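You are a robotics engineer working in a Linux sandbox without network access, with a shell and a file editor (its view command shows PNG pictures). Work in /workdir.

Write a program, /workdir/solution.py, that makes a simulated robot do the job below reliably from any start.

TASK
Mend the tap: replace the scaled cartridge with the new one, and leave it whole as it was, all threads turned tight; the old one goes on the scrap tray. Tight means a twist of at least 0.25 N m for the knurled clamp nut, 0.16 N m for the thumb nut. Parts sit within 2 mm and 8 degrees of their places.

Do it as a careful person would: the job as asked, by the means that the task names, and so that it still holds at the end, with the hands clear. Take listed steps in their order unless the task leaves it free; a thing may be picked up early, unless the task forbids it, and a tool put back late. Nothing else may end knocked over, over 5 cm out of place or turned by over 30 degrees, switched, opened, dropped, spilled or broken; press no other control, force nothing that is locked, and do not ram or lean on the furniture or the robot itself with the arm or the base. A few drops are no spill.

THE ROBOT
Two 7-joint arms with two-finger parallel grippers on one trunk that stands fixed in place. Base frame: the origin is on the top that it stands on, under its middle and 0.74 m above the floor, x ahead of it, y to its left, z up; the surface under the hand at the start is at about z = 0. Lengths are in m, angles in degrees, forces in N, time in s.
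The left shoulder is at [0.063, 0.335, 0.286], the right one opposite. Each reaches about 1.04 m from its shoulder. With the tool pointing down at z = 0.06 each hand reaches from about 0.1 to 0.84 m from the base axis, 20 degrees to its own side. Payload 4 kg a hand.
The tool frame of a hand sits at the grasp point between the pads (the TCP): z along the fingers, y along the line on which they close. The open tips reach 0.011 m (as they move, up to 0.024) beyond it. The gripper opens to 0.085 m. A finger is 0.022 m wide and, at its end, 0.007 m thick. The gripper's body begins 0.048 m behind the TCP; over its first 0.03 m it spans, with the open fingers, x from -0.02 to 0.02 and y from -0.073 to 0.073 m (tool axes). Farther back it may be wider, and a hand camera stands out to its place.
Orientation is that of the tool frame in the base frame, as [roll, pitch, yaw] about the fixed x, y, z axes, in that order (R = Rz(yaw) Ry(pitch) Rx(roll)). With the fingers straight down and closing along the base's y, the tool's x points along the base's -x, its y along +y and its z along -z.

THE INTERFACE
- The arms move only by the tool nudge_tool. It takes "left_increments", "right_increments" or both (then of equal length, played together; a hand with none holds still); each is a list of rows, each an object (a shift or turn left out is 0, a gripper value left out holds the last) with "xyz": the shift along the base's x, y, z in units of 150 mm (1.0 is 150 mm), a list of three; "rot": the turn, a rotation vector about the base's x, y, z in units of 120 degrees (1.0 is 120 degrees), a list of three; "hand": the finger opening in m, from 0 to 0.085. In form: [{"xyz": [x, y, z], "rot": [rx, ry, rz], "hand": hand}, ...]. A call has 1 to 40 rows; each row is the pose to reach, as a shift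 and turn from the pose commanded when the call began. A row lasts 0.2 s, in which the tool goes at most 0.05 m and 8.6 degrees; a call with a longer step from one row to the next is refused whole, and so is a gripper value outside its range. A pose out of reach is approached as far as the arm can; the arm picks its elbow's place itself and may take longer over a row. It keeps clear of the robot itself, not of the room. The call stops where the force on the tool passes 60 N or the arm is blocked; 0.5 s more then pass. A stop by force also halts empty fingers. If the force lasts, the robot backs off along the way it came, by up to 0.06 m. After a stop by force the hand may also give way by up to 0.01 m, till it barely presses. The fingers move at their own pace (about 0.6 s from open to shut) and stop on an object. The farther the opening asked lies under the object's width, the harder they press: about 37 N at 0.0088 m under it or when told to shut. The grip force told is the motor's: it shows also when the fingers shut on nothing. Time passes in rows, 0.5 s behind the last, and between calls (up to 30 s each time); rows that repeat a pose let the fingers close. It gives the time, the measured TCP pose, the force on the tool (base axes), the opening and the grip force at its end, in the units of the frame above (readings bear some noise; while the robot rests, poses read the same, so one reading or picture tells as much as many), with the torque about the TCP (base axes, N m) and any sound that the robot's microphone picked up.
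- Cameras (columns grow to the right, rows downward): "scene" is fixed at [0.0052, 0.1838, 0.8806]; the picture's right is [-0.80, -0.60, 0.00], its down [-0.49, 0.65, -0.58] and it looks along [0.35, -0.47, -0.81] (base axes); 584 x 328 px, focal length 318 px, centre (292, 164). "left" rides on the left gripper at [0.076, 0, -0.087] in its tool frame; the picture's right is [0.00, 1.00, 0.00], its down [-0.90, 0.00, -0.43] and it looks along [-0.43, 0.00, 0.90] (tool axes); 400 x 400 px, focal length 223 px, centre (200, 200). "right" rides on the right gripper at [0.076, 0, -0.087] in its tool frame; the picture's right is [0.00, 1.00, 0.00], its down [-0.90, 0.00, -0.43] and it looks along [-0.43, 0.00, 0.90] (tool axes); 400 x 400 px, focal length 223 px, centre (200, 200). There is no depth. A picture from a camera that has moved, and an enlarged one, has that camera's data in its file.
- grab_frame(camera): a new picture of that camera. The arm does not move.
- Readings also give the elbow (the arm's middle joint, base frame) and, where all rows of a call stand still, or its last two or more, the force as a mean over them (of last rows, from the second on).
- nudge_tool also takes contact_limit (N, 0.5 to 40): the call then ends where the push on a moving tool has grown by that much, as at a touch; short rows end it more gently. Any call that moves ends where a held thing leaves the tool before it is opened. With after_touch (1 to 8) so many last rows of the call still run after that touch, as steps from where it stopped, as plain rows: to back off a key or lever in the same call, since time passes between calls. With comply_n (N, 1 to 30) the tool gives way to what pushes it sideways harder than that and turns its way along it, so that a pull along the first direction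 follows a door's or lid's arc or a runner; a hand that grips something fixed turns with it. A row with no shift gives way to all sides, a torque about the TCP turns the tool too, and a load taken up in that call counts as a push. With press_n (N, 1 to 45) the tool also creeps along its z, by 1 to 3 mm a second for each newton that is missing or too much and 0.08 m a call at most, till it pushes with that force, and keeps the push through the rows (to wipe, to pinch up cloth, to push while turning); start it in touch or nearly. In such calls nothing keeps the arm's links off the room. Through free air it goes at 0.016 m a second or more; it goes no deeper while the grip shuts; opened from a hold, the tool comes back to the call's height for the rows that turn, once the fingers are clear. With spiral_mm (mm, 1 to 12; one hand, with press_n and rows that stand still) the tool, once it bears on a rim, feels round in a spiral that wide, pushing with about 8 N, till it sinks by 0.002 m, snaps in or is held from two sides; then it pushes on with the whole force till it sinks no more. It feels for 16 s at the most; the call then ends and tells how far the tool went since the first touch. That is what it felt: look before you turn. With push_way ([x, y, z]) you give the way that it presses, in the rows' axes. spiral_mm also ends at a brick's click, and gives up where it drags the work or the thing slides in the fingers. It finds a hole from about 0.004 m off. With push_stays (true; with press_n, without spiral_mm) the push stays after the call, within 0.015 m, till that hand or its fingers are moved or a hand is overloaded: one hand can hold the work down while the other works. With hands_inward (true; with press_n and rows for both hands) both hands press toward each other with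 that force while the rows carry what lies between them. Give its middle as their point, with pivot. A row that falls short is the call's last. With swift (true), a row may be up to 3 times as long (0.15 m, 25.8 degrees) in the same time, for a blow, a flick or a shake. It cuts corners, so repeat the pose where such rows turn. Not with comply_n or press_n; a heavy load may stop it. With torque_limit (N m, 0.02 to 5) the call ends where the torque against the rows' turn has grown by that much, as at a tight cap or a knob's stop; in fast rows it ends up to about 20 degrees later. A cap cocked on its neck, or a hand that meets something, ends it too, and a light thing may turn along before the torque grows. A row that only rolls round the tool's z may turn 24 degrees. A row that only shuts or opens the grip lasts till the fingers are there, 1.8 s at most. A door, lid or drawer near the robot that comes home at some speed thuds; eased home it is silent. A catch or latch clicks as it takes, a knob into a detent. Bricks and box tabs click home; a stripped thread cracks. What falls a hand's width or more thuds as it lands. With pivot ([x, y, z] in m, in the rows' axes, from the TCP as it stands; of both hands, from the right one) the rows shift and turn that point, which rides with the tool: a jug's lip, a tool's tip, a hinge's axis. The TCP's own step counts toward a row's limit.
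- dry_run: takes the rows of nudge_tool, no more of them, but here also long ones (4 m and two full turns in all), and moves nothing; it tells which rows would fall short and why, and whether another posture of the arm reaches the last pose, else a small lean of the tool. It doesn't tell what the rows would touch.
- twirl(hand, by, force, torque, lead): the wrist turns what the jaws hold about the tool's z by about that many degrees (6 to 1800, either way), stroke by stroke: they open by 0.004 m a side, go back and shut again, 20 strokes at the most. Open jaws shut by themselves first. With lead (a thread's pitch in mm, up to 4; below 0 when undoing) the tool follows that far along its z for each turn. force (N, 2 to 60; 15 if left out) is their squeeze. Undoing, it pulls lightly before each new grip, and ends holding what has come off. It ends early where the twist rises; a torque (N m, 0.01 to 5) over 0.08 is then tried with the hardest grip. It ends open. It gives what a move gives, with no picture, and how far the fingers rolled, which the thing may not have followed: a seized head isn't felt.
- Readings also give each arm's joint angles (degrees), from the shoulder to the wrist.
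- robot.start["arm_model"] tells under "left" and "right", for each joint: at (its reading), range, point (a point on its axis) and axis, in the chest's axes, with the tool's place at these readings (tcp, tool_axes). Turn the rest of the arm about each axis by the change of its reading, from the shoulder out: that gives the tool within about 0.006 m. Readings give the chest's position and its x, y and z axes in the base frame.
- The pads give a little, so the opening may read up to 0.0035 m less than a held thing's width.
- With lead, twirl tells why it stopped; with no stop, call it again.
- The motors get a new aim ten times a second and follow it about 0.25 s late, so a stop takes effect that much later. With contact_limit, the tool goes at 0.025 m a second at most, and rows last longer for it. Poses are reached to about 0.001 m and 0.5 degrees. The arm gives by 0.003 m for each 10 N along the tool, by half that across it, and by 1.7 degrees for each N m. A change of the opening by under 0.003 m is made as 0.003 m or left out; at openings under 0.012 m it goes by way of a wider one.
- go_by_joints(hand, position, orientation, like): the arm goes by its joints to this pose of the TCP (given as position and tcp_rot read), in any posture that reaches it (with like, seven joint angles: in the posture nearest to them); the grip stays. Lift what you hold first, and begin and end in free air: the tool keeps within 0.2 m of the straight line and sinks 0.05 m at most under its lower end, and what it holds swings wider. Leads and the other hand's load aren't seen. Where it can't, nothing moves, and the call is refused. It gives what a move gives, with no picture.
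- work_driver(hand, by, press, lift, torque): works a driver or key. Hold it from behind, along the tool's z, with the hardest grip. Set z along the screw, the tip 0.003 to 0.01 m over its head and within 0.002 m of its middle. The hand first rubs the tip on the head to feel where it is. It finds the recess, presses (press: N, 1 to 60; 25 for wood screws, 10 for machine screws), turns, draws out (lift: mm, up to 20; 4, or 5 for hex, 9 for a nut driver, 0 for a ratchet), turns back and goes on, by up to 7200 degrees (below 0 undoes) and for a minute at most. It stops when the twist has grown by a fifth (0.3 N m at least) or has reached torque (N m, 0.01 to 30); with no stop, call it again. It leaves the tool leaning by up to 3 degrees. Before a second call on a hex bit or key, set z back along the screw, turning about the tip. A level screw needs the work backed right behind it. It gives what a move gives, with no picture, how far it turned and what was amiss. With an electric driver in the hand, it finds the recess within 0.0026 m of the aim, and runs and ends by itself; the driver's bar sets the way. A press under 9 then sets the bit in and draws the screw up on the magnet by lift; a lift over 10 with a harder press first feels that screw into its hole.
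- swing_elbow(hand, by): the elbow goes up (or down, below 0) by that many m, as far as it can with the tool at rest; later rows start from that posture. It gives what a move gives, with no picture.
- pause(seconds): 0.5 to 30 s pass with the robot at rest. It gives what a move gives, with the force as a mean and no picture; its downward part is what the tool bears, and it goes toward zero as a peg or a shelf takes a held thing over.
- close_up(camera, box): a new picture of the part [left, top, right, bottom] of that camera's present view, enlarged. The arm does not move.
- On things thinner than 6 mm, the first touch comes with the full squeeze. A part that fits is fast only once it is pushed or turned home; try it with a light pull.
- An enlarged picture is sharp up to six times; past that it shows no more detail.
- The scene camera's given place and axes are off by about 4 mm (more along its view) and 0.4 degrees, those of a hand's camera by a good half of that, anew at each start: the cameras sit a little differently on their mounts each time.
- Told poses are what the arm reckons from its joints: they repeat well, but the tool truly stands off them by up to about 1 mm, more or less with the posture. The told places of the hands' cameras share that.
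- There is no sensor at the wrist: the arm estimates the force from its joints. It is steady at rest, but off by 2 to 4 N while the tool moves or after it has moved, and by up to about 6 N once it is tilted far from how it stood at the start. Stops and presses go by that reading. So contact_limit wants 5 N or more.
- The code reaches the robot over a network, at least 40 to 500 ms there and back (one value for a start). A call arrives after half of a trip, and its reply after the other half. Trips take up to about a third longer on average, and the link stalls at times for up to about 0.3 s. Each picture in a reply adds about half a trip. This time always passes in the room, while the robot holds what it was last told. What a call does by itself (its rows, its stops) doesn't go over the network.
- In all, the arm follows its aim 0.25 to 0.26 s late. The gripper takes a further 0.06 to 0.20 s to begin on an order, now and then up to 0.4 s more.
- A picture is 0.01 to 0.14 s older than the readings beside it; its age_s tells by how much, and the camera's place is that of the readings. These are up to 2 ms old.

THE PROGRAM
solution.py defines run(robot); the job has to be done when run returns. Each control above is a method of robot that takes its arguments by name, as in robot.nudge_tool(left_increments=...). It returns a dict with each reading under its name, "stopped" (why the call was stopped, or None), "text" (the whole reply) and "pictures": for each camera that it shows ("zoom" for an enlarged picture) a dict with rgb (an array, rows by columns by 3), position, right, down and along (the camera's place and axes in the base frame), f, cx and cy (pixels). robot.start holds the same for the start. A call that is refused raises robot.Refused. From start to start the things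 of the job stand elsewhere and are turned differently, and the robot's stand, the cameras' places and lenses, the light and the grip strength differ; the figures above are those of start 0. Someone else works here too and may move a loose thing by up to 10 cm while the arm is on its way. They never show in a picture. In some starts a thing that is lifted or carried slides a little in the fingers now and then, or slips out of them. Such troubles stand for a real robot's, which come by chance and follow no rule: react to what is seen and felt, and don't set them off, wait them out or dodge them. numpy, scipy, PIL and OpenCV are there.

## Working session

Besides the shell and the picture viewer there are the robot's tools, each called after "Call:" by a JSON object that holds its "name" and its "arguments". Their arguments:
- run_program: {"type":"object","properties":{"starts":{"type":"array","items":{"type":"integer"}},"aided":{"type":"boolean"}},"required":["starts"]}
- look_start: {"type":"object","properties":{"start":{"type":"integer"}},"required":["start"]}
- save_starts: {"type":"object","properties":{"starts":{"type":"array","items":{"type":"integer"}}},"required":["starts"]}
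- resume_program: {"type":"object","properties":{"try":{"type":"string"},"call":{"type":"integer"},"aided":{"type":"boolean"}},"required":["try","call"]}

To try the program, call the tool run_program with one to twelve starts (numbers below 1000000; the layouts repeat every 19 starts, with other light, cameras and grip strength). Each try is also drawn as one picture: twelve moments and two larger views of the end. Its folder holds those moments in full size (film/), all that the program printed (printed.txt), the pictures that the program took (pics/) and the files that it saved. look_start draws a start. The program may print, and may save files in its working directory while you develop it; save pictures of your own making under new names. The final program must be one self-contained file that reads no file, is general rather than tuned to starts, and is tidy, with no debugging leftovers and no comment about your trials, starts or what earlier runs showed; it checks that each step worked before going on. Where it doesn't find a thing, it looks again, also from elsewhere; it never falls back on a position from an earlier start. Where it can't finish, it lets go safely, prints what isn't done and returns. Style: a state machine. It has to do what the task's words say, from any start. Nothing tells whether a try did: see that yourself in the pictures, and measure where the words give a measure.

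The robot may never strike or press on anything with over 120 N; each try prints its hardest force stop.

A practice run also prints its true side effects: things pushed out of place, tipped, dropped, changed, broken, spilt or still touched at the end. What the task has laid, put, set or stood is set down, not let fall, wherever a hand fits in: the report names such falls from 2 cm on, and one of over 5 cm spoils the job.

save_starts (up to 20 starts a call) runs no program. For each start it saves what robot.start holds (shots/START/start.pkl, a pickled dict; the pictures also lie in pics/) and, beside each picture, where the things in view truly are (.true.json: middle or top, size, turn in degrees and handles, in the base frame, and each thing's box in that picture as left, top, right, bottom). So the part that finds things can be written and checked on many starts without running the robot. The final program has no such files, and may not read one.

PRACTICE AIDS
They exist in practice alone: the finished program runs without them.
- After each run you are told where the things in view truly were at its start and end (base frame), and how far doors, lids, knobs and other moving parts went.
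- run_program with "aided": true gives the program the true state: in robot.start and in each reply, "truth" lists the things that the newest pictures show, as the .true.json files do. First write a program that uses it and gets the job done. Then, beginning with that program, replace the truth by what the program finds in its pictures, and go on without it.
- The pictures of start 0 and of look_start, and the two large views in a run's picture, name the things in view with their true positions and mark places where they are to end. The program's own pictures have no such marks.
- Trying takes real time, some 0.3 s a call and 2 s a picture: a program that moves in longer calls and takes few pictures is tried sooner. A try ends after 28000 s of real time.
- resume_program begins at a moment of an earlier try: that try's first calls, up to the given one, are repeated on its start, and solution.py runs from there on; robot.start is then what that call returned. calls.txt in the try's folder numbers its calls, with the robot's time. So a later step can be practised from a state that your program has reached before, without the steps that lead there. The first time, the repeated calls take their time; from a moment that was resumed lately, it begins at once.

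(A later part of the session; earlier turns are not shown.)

```bash
cd /workdir && cat src/30_arm.py src/40_bench.py
```

```text
# ---------------------------------------------------------------- the arms

OPEN = 0.085
TOUCH = 7.0  # N


def azimuth_of(tool):
    return yaw_of(tool @ FLIP)


class Arm:
    """One arm with its gripper and its camera."""

    def __init__(self, robot, name):
        start, model = robot.start, robot.start["arm_model"][name]
        self.robot, self.name = robot, name
        self.shoulder = np.add(start["chest position"], model["point"][1])
        self.hand_length = norm(np.subtract(model["tcp"], model["point"][5]))
        self.roll_sign = np.sign(np.dot(model["axis"][6], model["tool_axes"][2]))
        self.read(start)
        self.whole_picture = start["pictures"][name]
        self.mount = inverse(self.tool) @ camera_pose(self.whole_picture)
        self.correction = np.eye(4)
        self.least_opening = None  # set while something is held

    def read(self, reply):
        position, angles, self.opening, force, joints, elbow = (
            reply[f"{self.name}_{key}"]
            for key in ("position", "tcp_rot", "opening", "contact_force", "joint angles", "elbow"))
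        self.tool = pose(position, Rotation.from_euler("xyz", angles, degrees=True).as_rotvec(degrees=True))
        self.force = np.array(force)
        by_joints = bearing(self.wrist(self.tool) - elbow) - self.roll_sign * joints[6]
        self.azimuth = by_joints + wrap(azimuth_of(self.tool) - by_joints)

    def call(self, control, **arguments):
        """Use a control of the robot; gives why it stopped early, if it did."""
        reply = getattr(self.robot, control)(**arguments)
        self.read(reply)
        stopped = reply["stopped"] or ""
        if self.least_opening and self.opening < self.least_opening:
            self.least_opening = None
            raise Slipped("it slipped out of the fingers")
        return stopped

    # ---- reach

    def wrist(self, tool):
        return tool[:3, 3] - self.hand_length * tool[:3, 2]

    def bearing_to(self, point):
        return bearing(point - self.shoulder)

    def roll(self, tool):
        return wrap(azimuth_of(tool) - self.bearing_to(self.wrist(tool)))

    def suits(self, tool):
        """A quick test of whether the arm can take this pose."""
        span = self.wrist(tool) - self.shoulder
        return 0.27 < norm(span) < 0.705 and norm(span[:2]) > 0.2 and abs(self.roll(tool)) < 155

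    def drawn_in(self, tool):
        """The pose, shifted toward or away from the shoulder as far as the arm's reach demands."""
        span = self.wrist(tool) - self.shoulder
        limits = np.sqrt(np.maximum(np.square([0.27, 0.71]) - span[2] ** 2, 0.04))
        return shifted(tool, heading(bearing(span)) * (np.clip(norm(span[:2]), *limits) - norm(span[:2])))

    def reaches(self, *goals):
        try:
            reply = self.robot.dry_run(**self.rows(self.route(goals, 0.4, 50)))
        except self.robot.Refused:
            return False
        return "fall short" not in reply["text"]

    # ---- moving

    def route(self, goals, step=0.045, turn=8.0):
        """Poses in even steps through the goals, turning the way that the wrist allows."""
        def coordinates(tool, azimuth):
            return np.r_[tool[:3, 3], azimuth, turn_of(inverse(tool_pose((0, 0, 0), azimuth)) @ tool)]

        poses, last = [], coordinates(self.tool, self.azimuth)
        for goal in goals:
            change = wrap(azimuth_of(goal) - last[3])
            azimuth = last[3] + change if abs(change) < 20 else self.bearing_to(self.wrist(goal)) + self.roll(goal)
            way = coordinates(goal, azimuth) - last
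            count = int(max(norm(way[:3]) / step, norm(way[3:]) / turn)) + 1
            for here in last + way * np.arange(1, count + 1)[:, None] / count:
                poses.append(tool_pose(here[:3], here[3]) @ pose(turn=here[4:]))
            last = last + way
        return poses

    def rows(self, poses, opening=None):
        rows, turn = [], np.zeros(3)
        for goal in poses:
            shortest = turn_of(goal @ inverse(self.tool))
            turn = min(shortest, shortest - 360 * unit(shortest), key=lambda option, last=turn: norm(option - last))
            rows.append({"xyz": ((goal - self.tool)[:3, 3] / 0.15).tolist(), "rot": (turn / 120).tolist()})
        if opening is not None:
            rows[0]["hand"] = float(opening)
        return {f"{self.name}_increments": rows}

    def follow(self, poses, opening=None, **options):
        for first in range(0, len(poses), 21):
            if first and self.miss(poses[first - 1]) > 0.5 * MM:
                if self.miss(poses[first - 1]) > 0.02:
                    return "it fell short"
                poses[first:first + 1] = self.route([poses[first]])
            stopped = self.call("nudge_tool", **self.rows(poses[first:first + 21], opening), **options)
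            if stopped:
                return stopped
        return ""

    def miss(self, goal):
        """How far the tool is off a pose, a degree counting as a millimetre."""
        return max(norm((goal - self.tool)[:3, 3]), norm(turn_of(goal @ inverse(self.tool))) * MM)

    def move(self, *goals, opening=None, step=0.045, within=3 * MM):
        """Go through free air, and make sure of having arrived."""
        stopped = self.follow(self.route(goals, step), opening)
        for _ in range(2):
            if not stopped and within < self.miss(goals[-1]) < 0.03:
                stopped = self.follow(self.route(goals[-1:], step))
        if stopped or self.miss(goals[-1]) > max(within, 4 * MM):
            raise Trouble(f"the {self.name} hand did not arrive. {stopped}")

    def rise(self, height, step=0.045):
        self.move(shifted(self.tool, UP * height), step=step, within=0.02)

    def feel(self, goal, limit=TOUCH, step=2 * MM):
        """Creep toward a pose; tells whether something was touched on the way."""
        return bool(self.follow(self.route([goal], step), contact_limit=limit))

    def press(self, force, rows=5, **options):
        return self.follow([self.tool] * rows, press_n=force, push_way=[0, 0, -1], **options)

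    def set_fingers(self, opening):
        self.least_opening = None
        self.follow([self.tool], opening)

    # ---- looking

    def viewpoint(self, target, tool, distance=0.18, slant=25.0):
        """The tool pose, shifted so that the camera sees a point at this angle off the tool's z."""
        angle = np.radians(slant)
        return shifted(tool, target - apply(tool, self.mount[:3, 3] + distance * np.array([-np.sin(angle), 0, np.cos(angle)])))

    def look(self, target=None, size=None):
        """The camera's whole view, or an enlarged one that is so wide at a point."""
        if target is None:
            picture = self.robot.grab_frame(camera=self.name)["pictures"][self.name]
        else:
            whole = self.whole_picture
            extent = np.array(np.shape(whole["rgb"])[1::-1])
            local = apply(inverse(self.tool @ self.mount @ self.correction), target)
            scale = whole["f"] / max(local[2], 0.02)
            half = int(np.clip(size * scale / 2, extent.min() / 12, extent.min() / 2))
            middle = np.clip(local[:2] * scale + (whole["cx"], whole["cy"]), half, extent - half).astype(int)
            box = np.r_[middle - half, middle + half].tolist()
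            picture = self.robot.close_up(camera=self.name, box=box)["pictures"]["zoom"]
        return View(picture, self.correction, self.tool, self.opening)


# ---------------------------------------------------------------- what stands where

CELL = 0.005
GROUND = np.stack(np.meshgrid(np.arange(0, 0.8, CELL), np.arange(-0.75, 0.75, CELL), [0.0], indexing="ij"), -1)[:, :, 0]
TRUNK_SHAPE = block(-60, 45, 45, 0, 900)
WRIST_BOXES = [((-0.04, -0.04, -0.14), (0.04, 0.04, -0.08)), ((-0.044, -0.044, -0.36), (0.044, 0.044, -0.14)),
               ((0.04, -0.025, -0.125), (0.1, 0.025, -0.075))]


def hand_points(opening, margin):
    """Points that fill the hand and a margin round it, in the tool frame."""
    clouds = []
    for box in np.vstack([gripper_boxes(opening), WRIST_BOXES]):
        low, high = box.min(0) - margin, box.max(0) + margin
        pitch = 0.006 if box[1, 2] > -0.005 else 0.02
        axes = [np.linspace(a, b, int((b - a) / pitch) + 2) for a, b in zip(low, high)]
        clouds.append(np.stack(np.meshgrid(*axes), -1).reshape(-1, 3))
    return np.vstack(clouds)


class Bench:
    """What is known of the table and the things on it."""

    def __init__(self):
        self.tap = None
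        self.stack = [OLD_CARTRIDGE] + COVERS  # the parts on the tap, bottom first
        self.places = {}  # the poses of the parts that lie about
        self.fixtures = {"trunk": (TRUNK_SHAPE, pose())}
        self.bare = np.zeros(GROUND.shape[:2], bool)

    def seat(self, part, raised=0.0):
        return shifted(self.tap, UP * (part.seat + raised))

    def top(self):
        """The middle of what shows of the tap from above."""
        return self.tap[:3, 3] + UP * (0.145 if self.stack else 0.11)

    def top_shape(self):
        return sum((part.shape.moved(pose(UP * part.seat)) for part in self.stack[-3:]), BODY_SHAPE)

    def things(self, but=()):
        """(shape, pose) of everything but these parts; "tap" stands for the tap and all that is on it."""
        things = [thing for name, thing in self.fixtures.items() if name not in but]
        things += [(part.shape, place) for part, place in self.places.items() if part not in but]
        if self.tap is not None and "tap" not in but:
            things += [(BOARD_SHAPE + BODY_SHAPE, self.tap)]
            things += [(part.shape, self.seat(part)) for part in self.stack if part not in but]
        return things

    def blocks(self, points, but=()):
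        return any(shape.contains(apply(inverse(frame), points)).any() for shape, frame in self.things(but))

    def has_room(self, tool, opening, margin, but=()):
        points = apply(tool, hand_points(opening, margin))
        return points[:, 2].min() > -1.5 * margin and not self.blocks(np.maximum(points, (-9, -9, 7 * MM)), but)

    def floor(self, point):
        """The height of the table, tray or board under a point."""
        for height in (BOARD_TOP, 0.006, 0.004):
            if self.blocks(np.array([[point[0], point[1], height - 0.5 * MM]]), list(self.places) + ["leaflet", "trunk"]):
                return height
        return 0.0

    def chart(self, views):
        """Note where these views show bare table, and where they show something else."""
        shown = [view.shows(GROUND) for view in views]
        bare = [seen & (sample(view.bare(), view.project(GROUND)) > 0.5) for view, seen in zip(views, shown)]
        self.bare = np.where(np.any(shown, axis=0), np.any(bare, axis=0), self.bare)

    def elbow_room(self):
        """For each cell of the table, how far it is from anything that is not bare table."""
        free = self.bare.copy()
        for shape, frame in self.things():
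            for height in (0.003, 0.01):
                free &= ~shape.contains(apply(inverse(frame), GROUND + UP * height))
        return ndimage.distance_transform_edt(free).astype(np.float32) * CELL

    def in_scrap_tray(self, part):
        if part not in self.places:
            return False
        middle = apply(inverse(self.fixtures["scrap tray"][1]), part.middle(self.places[part]))
        return bool(np.all(np.abs(middle) < (0.05, 0.035, 0.045)))
```

```bash
cd /workdir && cat src/50_job.py
```

```text
# ---------------------------------------------------------------- seeing and handling

FOUND = 0.38  # the least score of a fit that is believed
MARGINS = (0.012, 0.005, 0.001)
ROLLS = sorted(range(-140, 141, 20), key=abs)
PAD = 0.008  # from the finger tips to the middle of the grip
CALIBRATION_VIEWS = ((110, 0, 0.18, -3), (90, 0, 0.23, 45), (50, 25, 0.27, 25), (0, 0, 0.18, 25), (0, 20, 0.2, -3),
                     (-40, -15, 0.2, 25), (-70, 0, 0.18, -3), (-90, 0, 0.23, 45), (-130, 0, 0.18, 20))  # roll, tilt, distance, slant
SPARE = 0.016  # how much wider than a part the fingers open


def grasp_pose(part, place, azimuth, tilt=0.0, floor=0.0):
    """The tool pose that grips a standing part."""
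    tool = tool_pose((0, 0, 0), azimuth, tilt)
    lowest = np.maximum(apply(place, part.grip), (-9, -9, floor + 2 * MM))
    middle = lowest + UP * (PAD * np.cos(np.radians(tilt)) + 0.011 * abs(np.sin(np.radians(tilt))))
    return shifted(tool, middle - tool[:3, 2] * (tip_reach(part.width) - PAD))


def squared(part, grip):
    """A part's pose in the tool frame after the flat pads have closed on it."""
    pitched = pose(turn=(0, -bearing([-grip[2, 2], grip[0, 2]]), 0)) @ FLIP
    spin = yaw_of(inverse(pitched) @ grip)
    return shifted(pitched @ pose(turn=UP * (180 * round(spin / 180) if part is LEVER else spin)), grip[:3, 3] * (1, 0, 1))


class Fitter:
    """The robot's skills: looking for things, and taking them from one place to another."""

    def __init__(self, robot):
        self.arm, self.helper = sorted((Arm(robot, name) for name in ("left", "right")), key=lambda arm: abs(arm.tool[1, 3]))
        self.bench = Bench()
        self.held, self.grip = None, None  # the part in the fingers and its pose in the tool frame
        self.steadying = False

    # ---- getting about

    def travel(self, goal, opening=None, within=3 * MM, arm=None):
        """Go to a pose, passing over whatever is in the way."""
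        arm = arm or self.arm
        points = hand_points(max(arm.opening, opening or 0), 0.014)
        if self.held and arm is self.arm:
            load = apply(self.grip, self.held.shape.points[::6])
            points = np.vstack([points] + [load + (x, y, 0.014) for x, y in product((-0.012, 0.012), repeat=2)])
        way = [arm.tool] + arm.route([goal], 0.035)
        heights = []
        for tool in way:
            while tool[2, 3] < 0.4 and self.bench.blocks(apply(arm.drawn_in(tool), points)):
                tool = shifted(tool, UP * 0.015)
            heights.append(tool[2, 3])
        lifts = np.array(heights) - [tool[2, 3] for tool in way]
        heights = np.maximum(heights, ndimage.maximum_filter1d(np.where(lifts > 0, heights, 0), 3))
        way = [arm.drawn_in(at_height(tool, height)) for tool, height in zip(way, heights)]
        arm.move(*way, goal, opening=opening, within=within)

    def rest(self, arm):
        side = np.sign(arm.shoulder[1])
        goal = tool_pose((0.17, side * 0.64, 0.38), side * 70)
        aside = arm.drawn_in(shifted(arm.tool, (0.38, side * 0.45, 0.38) - arm.tool[:3, 3]))
        if arm.miss(goal) > 0.02:
            roll = np.clip(arm.azimuth - arm.bearing_to(aside[:3, 3]), -130, 130)
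            self.travel(tool_pose(aside[:3, 3], arm.bearing_to(aside[:3, 3]) + roll), within=0.02, arm=arm)
            self.travel(goal, OPEN, within=0.02, arm=arm)

    def go_look(self, target, tools, slants=(25,), distances=(0.18, 0.22, 0.27, 0.33), opening=None):
        """Bring the camera before a point, with the tool turned like the first of these poses that will do."""
        for tool, distance, slant in product(tools, distances, slants):
            goal = self.arm.viewpoint(target, tool, distance, slant)
            if self.arm.suits(goal) and self.bench.has_room(shifted(goal, -UP * 0.02), OPEN, 0.01) and self.arm.reaches(goal):
                return self.travel(goal, opening)
        raise Trouble("there is no place to look from")

    def upright_tools(self, point, rolls=ROLLS, tilts=(0,)):
        return [tool_pose(point, self.arm.bearing_to(point) + roll, tilt) for tilt in tilts for roll in rolls]

    # ---- looking

    def survey(self, ahead=0.36):
        """Whole pictures of the table from three places."""
        views = []
        for across in np.sign(self.arm.shoulder[1]) * np.array([0.22, 0.03, -0.16]):
            self.travel(self.arm.drawn_in(tool_pose((ahead, across, 0.37), 0)), None if self.held else OPEN, within=0.02)
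            views.append(self.arm.look())
        return views

    def find_fixture(self, name, shape, views, around, reach):
        tiles = grid(reach - 0.1, 0.2) if reach > 0.1 else np.zeros((1, 3))
        frames = [frame for offset in tiles for frame in yawed(at_height(shifted(around, offset), 0), range(0, 180, 12))]
        score, frame = hunt(views, shape, frames, 0.1, 6 * MM, 12)[0]
        if score > 0.25:
            self.bench.fixtures[name] = shape, frame
        return score > 0.25

    def check_tap(self, wide=True):
        """Locate the tap from where the hand is; tells whether it looks as it should."""
        bench, tap = self.bench, self.bench.tap
        if wide:
            score, board = hunt([self.arm.look()], BOARD_SHAPE, yawed(tap, (-8, -4, 0, 4, 8)), 0.02, 3 * MM, 4, 3)[0]
            if score < 0.25:
                return False
            tap = board
        view = self.arm.look(apply(tap @ inverse(bench.tap), bench.top()), 0.085)
        score, tap = fit([view], bench.top_shape(), [tap], grid(6 * MM, MM), SLIDE)
        if score > 0.3:
            bench.tap = tap
        return score > 0.3

    def locate_tap(self, tools, slants=(25,), opening=None):
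        """Locate the tap from close by, and look for it anew if it has been moved."""
        self.go_look(self.bench.top(), tools, slants, opening=opening)
        if not self.check_tap():
            frames = yawed(self.bench.tap, range(-60, 61, 6))
            self.bench.tap = hunt(self.survey(), BOARD_SHAPE, frames, 0.15, 5 * MM, 6)[0][1]
            self.go_look(self.bench.top(), tools, slants, opening=opening)
            if not self.check_tap():
                raise Trouble("the tap does not look as it should")

    def check_grip(self):
        """See how the held part sits between the fingers."""
        part, tool = self.held, self.arm.tool
        place = tool @ self.grip
        view = self.arm.look(apply(place, UP * part.height / 2), max(0.065, 1.5 * part.height, 1.7 * part.width))
        pivot = pose(UP * (tip_reach(part.width) - PAD))
        frames = [tool @ pivot @ pose(turn=(0, pitch, 0)) @ inverse(pivot) @ self.grip for pitch in range(-30, 31, 5)]
        freedoms = [np.r_[tool[:3, 0], 0, 0, 0], np.r_[tool[:3, 2], 0, 0, 0], np.r_[0, 0, 0, tool[:3, 1]]]
        if part.keyed:
            freedoms += [np.r_[0, 0, 0, place[:3, 2]], np.r_[tool[:3, 1], 0, 0, 0]]
        unmoved = refine([view], part.shape, place, freedoms[1:2] + freedoms[3:])
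        slid = fit([view], part.shape, frames, grid(0.014, MM, tool[:3, 0], tool[:3, 2]), freedoms)
        score, place = slid if slid[0] > 1.12 * unmoved[0] else unmoved
        if score > 0.25:
            self.grip = inverse(tool) @ place
        return score > 0.25

    def two_views(self, target, size):
        views = []
        for rolls in sorted(((70, 40, 100, 10), (-70, -40, -100, -10)), key=lambda r: abs(r[0] - self.arm.roll(self.arm.tool))):
            self.go_look(target, self.upright_tools(target, rolls, (0, 20, 40)))
            views.append(self.arm.look(target, size))
        return views

    def measure(self, part):
        """(score, pose) of the topmost part on the tap, seen from two sides."""
        seat = self.bench.seat(part)
        below = sum((other.shape.moved(pose(UP * other.seat)) for other in self.bench.stack if other is not part), BODY_SHAPE)
        shape = part.shape + Shape(solids=below.moved(pose(-UP * part.seat)).solids)
        views = self.two_views(apply(seat, UP * 0.7 * part.height), 0.085)
        frames = [shifted(seat, UP * raised) for raised in np.arange(0, 0.024, 1.5 * MM)]
        return fit(views, shape, frames, grid(5 * MM, MM), FREE if part.keyed else FREE[:5])

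    # ---- choosing grasps and places

    def grasps(self, part, place, tilts):
        floor = self.bench.floor(place[:3, 3])
        if part is LEVER:
            level = turn_of(inverse(upright(place)) @ place)[1] - turn_of(part.rest)[1]
            return [grasp_pose(part, place, yaw_of(place) + 90 + 90 * side, tilt + side * level, floor)
                    for side in (1, -1) for tilt in tilts]
        return [grasp_pose(part, place, self.arm.bearing_to(place[:3, 3]) + roll, tilt, floor) for tilt in tilts for roll in ROLLS]

    def usable(self, part, tool, margin, but=()):
        """Whether the hand can come down to this pose and open there."""
        above = shifted(tool, UP * 0.05)
        return (self.arm.suits(tool) and self.arm.suits(above)
                and all(self.bench.has_room(shifted(tool, UP * lift), part.width + SPARE, margin, (part, *but)) for lift in (0, 0.025, 0.05))
                and self.arm.reaches(above, tool))

    def first_usable(self, part, tools, but=()):
        return next((tool for margin in MARGINS for tool in tools if self.usable(part, tool, margin, but)), None)

    def standing(self, part, grip, spot, rolls=ROLLS):
        """Tool poses that stand a part with its middle over a spot."""
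        tool = pose((-part.grip[0], 0, 0)) @ part.rest @ inverse(grip)
        tool = shifted(tool, UP * max(0, 0.5 * MM - apply(tool, hand_points(part.width, 0))[:, 2].min()))
        return [pose(spot, UP * (self.arm.bearing_to(spot) + roll - azimuth_of(tool))) @ tool for roll in rolls]

    def scrap_pose(self, grip):
        tray_pose = self.bench.fixtures["scrap tray"][1]
        tools = [tool for x in (0, -0.02, 0.02) for tool in self.standing(OLD_CARTRIDGE, grip, apply(tray_pose, (x, 0, 0.006)), ROLLS[:9])]
        return self.first_usable(OLD_CARTRIDGE, tools)

    def parking_pose(self, part, grip):
        """A tool pose that stands a part on bare table, with room round it and not far from the tap."""
        room = self.bench.elbow_room()
        span = norm((GROUND - self.arm.shoulder)[..., :2])
        cost = norm(GROUND - self.bench.tap[:3, 3]) - 6 * np.minimum(room, 0.085) + 3 * np.maximum(np.abs(span - 0.47) - 0.11, 0)
        cost[room < 0.025] = np.inf
        for _ in range(60):
            spot = GROUND[np.unravel_index(cost.argmin(), cost.shape)]
            if np.isinf(cost.min()):
                break
            cost[norm(GROUND - spot) < 0.02] = np.inf
            for tool in self.standing(part, grip, spot):
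                cells = (apply(tool @ grip, part.shape.points) - GROUND[0, 0])[:, 1::-1] / CELL
                if sample(room, cells).min() > 0.012 and self.usable(part, tool, MARGINS[0]):
                    return tool
        return None

    # ---- gripping and letting go

    def reach_for(self, part, tool):
        """Bring the open fingers down round a part."""
        self.travel(shifted(tool, UP * (part.height - part.grip[2] + 0.02)), part.width + SPARE, within=0.4 * MM)
        if self.arm.feel(tool, step=4 * MM) and self.arm.miss(tool) > 2.5 * MM:
            raise Trouble("the fingers met something on their way down")

    def close_on(self, part, place):
        self.arm.set_fingers(0.0)
        if abs(self.arm.opening - part.width + MM) > 3.5 * MM:
            raise Trouble("the fingers did not close on it")
        self.now_holding(part, place)

    def now_holding(self, part, place):
        self.held, self.grip = part, squared(part, inverse(self.arm.tool) @ place)
        self.arm.least_opening = part.width - 6 * MM
        self.bench.places.pop(part, None)
        if part in self.bench.stack:
            self.bench.stack.remove(part)

    def let_go(self):
        """Open the fingers and lift them off the part; gives where it was left."""
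        part, place = self.held, self.arm.tool @ self.grip
        self.held = None
        self.arm.set_fingers(part.width + SPARE)
        self.arm.rise(part.height - part.grip[2] + 0.02, step=0.015)
        return place

    def set_down(self, tool):
        part = self.held
        self.travel(shifted(tool, UP * 0.04))
        self.arm.move(shifted(tool, UP * 0.012))
        if not self.arm.feel(shifted(tool, -UP * 0.012), step=1.5 * MM):
            raise Trouble("it did not touch down")
        self.bench.places[part] = self.let_go()

    # ---- the helping hand

    def steady_tap(self):
        """The other hand presses the board down, with a finger on either side of the tap's body."""
        helper, tap = self.helper, self.bench.tap
        side = np.sign((helper.shoulder - self.arm.shoulder) @ tap[:3, 1])
        for margin, tilt, angle in product(MARGINS, (-38, -32), (60, 50, 70, 40, 80, 90, 105, 120)):
            azimuth = yaw_of(tap) + side * (180 - angle)
            tool = tool_pose((0, 0, 0), azimuth, tilt)
            tool = shifted(tool, tap[:3, 3] + 0.022 * heading(azimuth) + UP * BOARD_TOP - apply(tool, (0.011, 0, 0.011)))
            poised = shifted(tool, UP * 0.08 + 0.05 * heading(azimuth))
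            if (helper.suits(tool) and all(self.bench.has_room(each, OPEN, margin, ["tap"]) for each in (tool, poised))
                    and helper.reaches(poised, tool)):
                break
        else:
            raise Trouble("the other hand cannot get at the board")
        self.steadying = True
        self.travel(poised, OPEN, arm=helper)
        helper.move(shifted(tool, UP * 0.012), step=0.02)
        if not helper.feel(shifted(tool, -UP * 0.008)) or helper.miss(tool) > 7 * MM:
            raise Trouble("the other hand did not meet the board")
        helper.press(40, push_stays=True)

    def leave_tap(self):
        if self.steadying:
            self.steadying = False
            lifted = shifted(self.helper.tool, UP * 0.025)
            self.helper.move(lifted, shifted(lifted, UP * 0.06 + 0.05 * heading(azimuth_of(lifted))), step=0.02, within=0.025)
            self.rest(self.helper)


# ---------------------------------------------------------------- the job

class Repair(Fitter):
    """The state machine. Each state is a method that gives the state to follow, or None when all is done."""

    def __init__(self, robot):
        super().__init__(robot)
        self.part = None  # the part that the present state deals with
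        self.loose = False  # whether the topmost part on the tap has yet to be fastened
        self.missing = {}  # the parts to look for, with where they were last
        self.failures = Counter()

    def run(self):
        state = self.find_tap
        while state:
            try:
                state = state()
            except Trouble as trouble:
                raise

    def next_step(self):
        stack = self.bench.stack
        wanted = None if OLD_CARTRIDGE in stack else ([NEW_CARTRIDGE] + COVERS + [None])[len(stack)]
        if not self.bench.in_scrap_tray(OLD_CARTRIDGE):
            wanted = None
        if self.held:
            self.part = self.held
            return self.set_on if self.held is wanted else self.put_down
        if self.missing:
            self.part = next(iter(self.missing))
            return self.search
        if OLD_CARTRIDGE in stack:
            self.part = stack[-1]
            return self.take_off
        if self.loose:
            self.part = stack[-1]
            return self.fasten
        self.part = wanted if self.bench.in_scrap_tray(OLD_CARTRIDGE) else OLD_CARTRIDGE
        return self.fetch if self.part else self.inspect

    def find_tap(self):
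        self.rest(self.helper)
        views = self.survey()
        frames = [frame for x, y in product((0.2, 0.4, 0.6), (-0.4, -0.2, 0, 0.2, 0.4))
                  for frame in yawed(pose((x, y, 0)), range(90, 270, 9))]
        for _, self.bench.tap in distinct(hunt(views, WHOLE_TAP_SHAPE, frames, 0.1, 6 * MM, 9, 16), 0.02)[:3]:
            near = apply(self.bench.seat(LEVER), DOTS.mean(0))
            self.travel(self.arm.drawn_in(self.arm.viewpoint(near, self.upright_tools(near)[0], 0.33)), within=0.02)
            if lever_dots(self.arm.look(near, 0.1), near) is not None:
                break
        else:
            self.bench.tap = None
            raise Trouble("the tap was not found")
        frames = [frame @ pose((-0.22, 0, 0)) for frame in yawed(self.bench.tap, range(-48, 49, 4))]
        score, leaflet = hunt(views, LEAFLET_SHAPE, frames, 0.16, 8 * MM, 4)[0]
        if score > 0.2:
            self.bench.fixtures["leaflet"] = LEAFLET_SHAPE, leaflet
        spans = [abs(norm((self.bench.top() - arm.shoulder)[:2]) - 0.53) for arm in (self.arm, self.helper)]
        if spans[1] < spans[0]:
            self.arm, self.helper = self.helper, self.arm
            self.rest(self.helper)
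        return self.calibrate

    def calibrate(self):
        arm, bench = self.arm, self.bench
        near = apply(bench.seat(LEVER), DOTS.mean(0))
        sightings = []
        for roll, tilt, distance, slant in CALIBRATION_VIEWS:
            goal = arm.viewpoint(near, tool_pose(near, arm.bearing_to(near) + roll, tilt), distance, slant)
            if arm.suits(goal) and bench.has_room(goal, OPEN, MARGINS[0]) and arm.reaches(goal):
                self.travel(goal, OPEN)
                view = arm.look(near, 0.07)
                pixels = lever_dots(view, near)
                if pixels is not None:
                    sightings.append((view, pixels))
        if len(sightings) < 4:
            raise Trouble("the dots on the lever were not found")
        correction, dots, misfit = camera_correction(sightings, near)
        if misfit > 0.4 * MM:
            raise Trouble("the views of the lever disagree")
        arm.correction = correction
        bench.tap = shifted(bench.tap, dots.mean(0) - near)
        return self.chart

    def chart(self):
        views = self.survey()
        self.bench.chart(views)
        self.find_fixture("spares tray", SPARES_TRAY_SHAPE, views, self.bench.tap, 0.3)
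        if not self.find_fixture("scrap tray", SCRAP_TRAY_SHAPE, views, self.bench.tap, 0.3):
            raise Trouble("the scrap tray was not found")
        self.missing[NEW_CARTRIDGE] = self.bench.fixtures["spares tray"][1][:3, 3]
        return self.next_step

    def search(self):
        part, spot = self.part, self.missing[self.part] * (1, 1, 0)
        self.go_look(spot, self.upright_tools(spot, tilts=(0, 20, 40)), (15,), (0.27, 0.33), OPEN)
        view = self.arm.look(spot, 0.26)
        frames = yawed(pose(spot + UP * self.bench.floor(spot)) @ part.rest, range(0, 360, 15) if part.keyed else [0])
        for _, place in hunt([view], part.shape, frames, 0.12, 2 * MM, 15)[:1]:
            views = self.two_views(part.middle(place), 0.09)
            score, place = fit(views, part.shape, yawed(place, range(0, 360, 6)), grid(4 * MM, MM), FREE[[0, 1, 2, 5]])
            if score > FOUND:
                self.bench.places[part] = place
                del self.missing[part]
                return self.next_step
        raise Trouble("it was not found")

    def take_off(self):
        part, arm, bench = self.part, self.arm, self.bench
        def choices():
            grasps = self.grasps(part, bench.seat(part), (0,))
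            if part.pitch:
                grasps.sort(key=lambda tool: abs(arm.roll(tool) + 80))
            elif part.press_level:
                grasps.sort(key=lambda tool: tool[:3, 0] @ (self.helper.shoulder - arm.shoulder + (0.3, 0, 0)))
            return grasps
        self.locate_tap(choices(), opening=part.width + SPARE)
        if part.press_level:
            self.steady_tap()
            self.check_tap(wide=False)
        tool = self.first_usable(part, choices(), ["tap"])
        if tool is None:
            raise Trouble("the hand cannot get at it")
        self.reach_for(part, tool)
        if part.pitch:
            self.unscrew(part, tool)
        else:
            self.close_on(part, bench.seat(part))
        arm.rise(0.024, step=2 * MM)
        arm.rise(max(0.172 - part.seat - 0.024, 0.005) if bench.stack else 0.015, step=0.01)
        self.leave_tap()
        return self.next_step

    def unscrew(self, part, tool):
        arm = self.arm
        for _ in range(8):
            stopped = arm.call("twirl", hand=arm.name, by=-540, lead=-part.pitch, force=40)
            if "come off" in stopped:
                return self.now_holding(part, arm.tool @ inverse(tool) @ self.bench.seat(part))
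            arm.move(shifted(tool, UP * np.clip(arm.tool[2, 3] - tool[2, 3], 0, part.ride)), within=0.4 * MM)
        raise Trouble("it does not come off its thread")

    def put_down(self):
        part = self.part
        self.check_grip()
        tool = self.scrap_pose(self.grip) if part is OLD_CARTRIDGE else None
        if tool is None:
            tool = self.parking_pose(part, self.grip)
        if tool is None:
            raise Trouble("there is no room to put it down")
        self.set_down(tool)
        self.check_place(part, [self.arm.tool], (25,))
        return self.next_step

    def check_place(self, part, tools, slants):
        place = self.bench.places[part]
        middle = part.middle(place)
        self.go_look(middle, tools, slants, opening=part.width + SPARE)
        view = self.arm.look(middle, 0.13 if part is LEVER else 0.08)
        place = at_height(upright(place), self.bench.floor(middle)) @ part.rest
        score, place = fit([view], part.shape, yawed(place, range(-8, 9, 4) if part.keyed else [0]), grid(0.012, MM),
                           SLIDE_AND_TURN if part.keyed else SLIDE)
        if score > FOUND:
            self.bench.places[part] = place
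        else:
            self.missing[part] = self.bench.places.pop(part)[:3, 3]
        return score > FOUND

    def fetch(self):
        part, bench = self.part, self.bench

        def choose():
            place = bench.places[part]
            for margin, tool in product(MARGINS, self.grasps(part, place, (0, 10, 20, -10, 30, -20, 40))):
                grip = inverse(tool) @ place
                if not self.arm.suits(tool):
                    continue
                if part is OLD_CARTRIDGE:
                    if self.usable(part, tool, margin) and self.scrap_pose(grip) is not None:
                        return tool
                elif self.mounting_pose(part, grip) is not None and self.usable(part, tool, margin):
                    return tool
            raise Trouble("the hand cannot get at it")

        if self.check_place(part, [choose()], (5, 25)):
            self.reach_for(part, choose())
            self.close_on(part, bench.places[part])
            self.arm.rise(0.04, step=0.015)
        return self.next_step

    def mounting_pose(self, part, grip):
        seat = self.bench.seat(part, part.ride)
        tools = [frame @ inverse(grip) for frame in yawed(seat, [0] if part.keyed else range(0, 360, 20))]
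        return self.first_usable(part, sorted(tools, key=lambda tool: abs(self.arm.roll(tool) - 70)), ["tap"])

    def set_on(self):
        part, arm, bench = self.part, self.arm, self.bench
        self.locate_tap([self.mounting_pose(part, self.grip)], (2,))
        self.check_grip()
        tool = self.mounting_pose(part, self.grip)
        clear = (0.166 if bench.stack else 0.124) - part.seat - part.ride
        self.travel(shifted(tool, UP * (clear + 0.012)))
        arm.move(shifted(tool, UP * clear), within=0.25 * MM)
        arm.feel(shifted(tool, -UP * (part.ride + 3 * MM)))
        if arm.tool[2, 3] - tool[2, 3] > 2.5 * MM:
            arm.press(12, spiral_mm=3)
        if arm.tool[2, 3] - tool[2, 3] > 2.5 * MM:
            raise Trouble("it does not go on")
        self.let_go()
        bench.stack.append(part)
        self.loose = True
        return self.next_step

    def fasten(self):
        part, arm, bench = self.part, self.arm, self.bench
        if part.pitch:
            tool = grasp_pose(part, bench.seat(part), arm.bearing_to(bench.top()) + 80)
            self.reach_for(part, shifted(tool, UP * part.ride))
            for _ in range(6):
                stopped = arm.call("twirl", hand=arm.name, by=540, lead=part.pitch, force=30, torque=part.torque)
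                if "torque asked" in stopped:
                    break
                arm.move(shifted(tool, UP * np.clip(arm.tool[2, 3] - tool[2, 3], 0, part.ride)), within=0.4 * MM)
            else:
                raise Trouble("it does not get tight")
            arm.rise(0.05, step=0.015)
        elif part.press_level:
            tool = tool_pose(apply(bench.seat(part), UP * (part.press_level + tip_reach(0.0205))), azimuth_of(arm.tool))
            self.travel(shifted(tool, UP * 0.05), 0.0205, within=0.3 * MM)
            arm.feel(shifted(tool, -UP * 3 * MM), step=3 * MM)
            arm.press(42)
            arm.rise(0.055, step=0.015)
        score, place = self.measure(part)
        if score < 0.3 or place[2, 3] - bench.seat(part)[2, 3] > 1.5 * MM:
            raise Trouble("it is not home")
        self.loose = False
        return self.next_step

    def inspect(self):
        self.rest(self.arm)


def run(robot):
    Repair(robot).run()
```

```bash
cd /workdir && cat dev/hook.py mk.py lg.sh ed.py pv.py dev/load.py
```

```text
# ======== development hooks
import pickle, sys, time, os, traceback
np.set_printoptions(precision=2, suppress=True, linewidth=200)
_L = open('log.txt', 'w'); _N = [0, 0]; _J = []
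def _log(*a): print(*a, file=_L, flush=True)
def _d(T): return '%s y%.1f l%.1f' % ((T[:3, 3] / MM).round(1), yaw_of(T), lean_of(T))
def _g(T): return '%s pitch %.1f spin %.1f' % ((T[:3, 3] / MM).round(2), bearing([-T[2, 2], T[0, 2]]), yaw_of(FLIP @ T))
class _Robot:
    def __init__(s, r): s.r = r; s.start = r.start; s.Refused = r.Refused; s.t = 0; s.truth = {}
    def __getattr__(s, n):
        def f(**k):
            try: r = getattr(s.r, n)(**k)
            except s.Refused as e: _log('   REFUSED', n, e); raise
            _N[0] += 1; s.t = r.get('t', s.t)
            for t in r.get('truth') or []: s.truth[t['name']] = t
            h = k.get('hand') or ('left' if 'left_increments' in k else 'right')
            opt = {a: b for a, b in k.items() if 'increments' not in a and a not in ('hand', 'push_way')}
            if n == 'dry_run':
                if 'fall short' in r['text']: _log('   dry', r['text'][:130])
            elif n not in ('grab_frame', 'close_up') and (opt or r['stopped'] or r.get('heard') or len(k.get(h + '_increments', [])) == 1 and 'hand' in k[h + '_increments'][0]):
                ex = {a: b for a, b in r.items() if not a.startswith(('left', 'right', 'chest', 'stopped')) and a not in ('t', 'text', 'stopped', 'pictures', 'truth')}
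                _log('  #%d %s %s' % (_N[0], h[0], n[:5]), *opt.items(), np.array(r[h + '_position']) * 1000, 'F', np.array(r[h + '_contact_force']), 'w%.1f' % (r[h + '_opening'] * 1000), (r['stopped'] or '')[:70], str(ex)[:200] if ex else '')
            return r
        return f
_look = Arm.look
def _l(s, *a, **k):
    v = _look(s, *a, **k); _N[1] += 1; v.n = _N[1]
    pickle.dump(dict(rgb=v.rgb.astype(np.uint8), position=v.told[:3, 3], right=v.told[:3, 0], down=v.told[:3, 1], along=v.told[:3, 2], f=v.focal, cx=v.centre[0] + .5, cy=v.centre[1] + .5, p=v.tool[:3, 3], R=v.tool[:3, :3], w=v.opening, corr=s.correction, truth=list(s.robot.truth.values())), open('p%d.pkl' % _N[1], 'wb'))
    return v
Arm.look = _l
def _wrap(name, show):
    f = globals()[name]
    def g(*a, **k):
        t = time.process_time(); r = f(*a, **k)
        if name in ('fit', 'hunt') and r:
            s, T = r if name == 'fit' else r[0]
            for v in a[0]: np.save('o%d.npy' % v.n, np.r_[[[s, s]], v.project(seen_outline(v, a[1], T)[0])])
        _log('   ', sys._getframe(1).f_code.co_name, name, show(a, r), '%.1fs' % (time.process_time() - t)); return r
    globals()[name] = g
_wrap('fit', lambda a, r: 'p%s %.2f %s' % ([v.n for v in a[0]], r[0], _d(r[1])))
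_wrap('hunt', lambda a, r: 'p%s %.2f %s' % ([v.n for v in a[0]], r[0][0], _d(r[0][1])) if r else '-')
_wrap('camera_correction', lambda a, r: 'n%d %s %s dots %s mis %.2f' % (len(a[0]), r[0][:3, 3] / MM, turn_of(r[0]), r[1].mean(0) / MM, r[2] / MM))
_cg = Fitter.check_grip
def _c(s):
    g = s.grip; r = _cg(s); _log('    grip', _g(g), '->', _g(s.grip), r); return r
Fitter.check_grip = _c
_ti = Trouble.__init__
def _t(s, *a):
    Exception.__init__(s, *a); j = _J[0]; _log('!! TROUBLE', *a); print('!!', _N[0], _J[1:], j.part and j.part.name, *a)
Trouble.__init__ = _t
_PARTS = {p.name: p for p in COVERS + [OLD_CARTRIDGE, NEW_CARTRIDGE]}
_SH = {k: v for k, v in list(globals().items()) if k.endswith('_SHAPE')}
class _P(pickle.Pickler):
    def persistent_id(s, o):
        if isinstance(o, Part): return o.name
        if isinstance(o, Shape): return next(k for k, v in _SH.items() if v is o)
        if isinstance(o, _Robot): return 'robot'
        if isinstance(o, Arm): return 'arm:' + o.name
        if isinstance(o, Bench): return 'bench'
def _state(name):
    f = getattr(Repair, name)
    def g(s):
        _J[1:] = [name]
        _log('== #%d t%.0f' % (_N[0], s.arm.robot.t), name, s.part.name if s.part else '')
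        _P(open('s%d.pkl' % _N[0], 'wb')).dump((name, s.__dict__, s.bench.__dict__, [s.arm.__dict__, s.helper.__dict__]))
        return f(s)
    g.__name__ = name; setattr(Repair, name, g)
for _n in 'find_tap calibrate chart search take_off put_down fetch set_on fasten inspect stand_up turn_over recover give_up review'.split():
    if hasattr(Repair, _n): _state(_n)
RESUME = None
def run(robot):
    r = _Robot(robot)
    if RESUME:
        import io, base64, zlib
        j = Repair.__new__(Repair); objs = {'robot': r, 'bench': Bench(), 'arm:left': Arm.__new__(Arm), 'arm:right': Arm.__new__(Arm), **_PARTS, **_SH}
        u = pickle.Unpickler(io.BytesIO(zlib.decompress(base64.b64decode(RESUME[1])))); u.persistent_load = objs.get
        name, jd, bd, ad = u.load(); _N[0] = RESUME[0]
        for d in ad: objs['arm:' + d['name']].__dict__.update(d)
        A = Arm; globals()['Arm'] = lambda robot, n: objs['arm:' + n]; j.__init__(r); globals()['Arm'] = A
        j.__dict__.update(jd); j.bench.__dict__.update(bd)
        j.find_tap = getattr(j, name)
    else:
        j = Repair(r)
    _J[:] = [j]
    if 'setup' in globals(): setup(j)
    try: j.run()
    except Exception: print(traceback.format_exc()[-700:]); _log(traceback.format_exc())
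    _log('END cpu %.0f' % time.process_time())
import sys,glob,base64,zlib
s=''.join(open(f).read() for f in sorted(glob.glob('/workdir/src/*.py')))
a=sys.argv[1:]
if a[:1]!=['final']:
    s+=open('/workdir/dev/hook.py').read()
    for x in a:
        if x.endswith('.py'): s+=open(x).read()
    a=[x for x in a if not x.endswith('.py')]
    if a: s+='\nRESUME=(%s,%r)\n'%(a[1],base64.b64encode(zlib.compress(open('/workdir/runs/%s/s%s.pkl'%tuple(a[:2]),'rb').read())))
compile(s,'s','exec');open('/workdir/solution.py','w').write(s)
cut -c1-200 /workdir/runs/$1/log.txt | sed 's/stopped in row [0-9]* ([a-z]* hand): the force on the tool changed.*/TOUCH/; s/  */ /g; s/(.contact_limit., 7.0)/feel/; s/ nudge//; s/(.lead., [-0-9.]*) //; s/.fingers rolled.: //' | grep -v '^ *\(File\|~\|state =\|return\|try\)'
def rep(f,*pairs):
    import glob
    f=glob.glob('/workdir/src/%s*'%f)[0] if '/' not in f else f
    s=open(f).read()
    for a,b in zip(pairs[::2],pairs[1::2]):
        if isinstance(a,tuple):
            i=s.index(a[0]);j=s.index(a[1],i) if a[1] else len(s);s=s[:i]+b+s[j:]
        else:
            assert s.count(a)==1,(s.count(a),a);s=s.replace(a,b)
    open(f,'w').write(s)
import sys,os
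exec(open('/workdir/dev/load.py').read())
a=sys.argv[1:];n=int(a[0]);ims=[]
for x in a[1:]:
    if '_' in x: run=x;continue
    raw=x.endswith('r');ed=x.endswith('e');x=x.rstrip('re');v=LV(run+'/p'+x)
    im=v.rgb.astype(np.uint8).copy();f='/workdir/runs/%s/o%s.npy'%(run,x);t=run+' p'+x
    if ed: im=np.dstack([(norm(v.edge_field(0.9))*255).astype(np.uint8)]*3)
    if os.path.exists(f) and not raw:
        o=np.load(f);t+=' %.2f'%o[0,0]
        for u in o[1:]: cv2.circle(im,(int(round(u[0]*8)),int(round(u[1]*8))),5,(255,0,255),-1,cv2.LINE_AA,3)
    cv2.putText(im,t,(4,16),0,0.5,(0,0,0),3);cv2.putText(im,t,(4,16),0,0.5,(255,255,0),1);ims.append(im)
montage(ims,n)
import glob,pickle,sys,json
from PIL import Image
exec(compile(''.join(open(f).read() for f in sorted(glob.glob('/workdir/src/*.py'))),'src','exec'))
np.set_printoptions(precision=4,suppress=True,linewidth=200)
def LV(f,corr=None):
    d=pickle.load(open((glob.glob('/workdir/runs/'+f+'.pkl')+glob.glob('/workdir/runs/'+f.replace('/','*/')+'.pkl'))[0],'rb'))
    T=np.eye(4);T[:3,:3]=d['R'];T[:3,3]=d['p']
    v=View(d,d.get('corr',np.eye(4)) if corr is None else corr,T,d['w']);v.truth={t['name']:t for t in d.get('truth') or []};return v
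def montage(ims,n,out='/workdir/v/a.png'):
    h=max(i.shape[0] for i in ims);w=max(i.shape[1] for i in ims)
    W=np.zeros((h*((len(ims)+n-1)//n),w*n,3),np.uint8)
    for k,i in enumerate(ims):
        if i.ndim==2: i=np.dstack([i]*3)
        W[(k//n)*h:(k//n)*h+i.shape[0],(k%n)*w:(k%n)*w+i.shape[1]]=np.clip(i,0,255)
    Image.fromarray(W).save(out)
def overlay(v,shape,T,z=1.5,text=''):
    im=cv2.resize(v.rgb,None,fx=z,fy=z,interpolation=cv2.INTER_CUBIC).clip(0,255).astype(np.uint8)
    P,N=seen_outline(v,shape,T)
    for u in (v.project(P)+0.5)*z-0.5: cv2.circle(im,(int(round(u[0]*8)),int(round(u[1]*8))),7,(255,0,255),-1,cv2.LINE_AA,3)
    cv2.putText(im,text,(4,16),0,0.5,(0,0,0),3);cv2.putText(im,text,(4,16),0,0.5,(255,255,0),1)
    return im
def desc(T): return '%s yaw %.1f lean %.1f'%((T[:3,3]/MM).round(2),yaw_of(T),lean_of(T))
```

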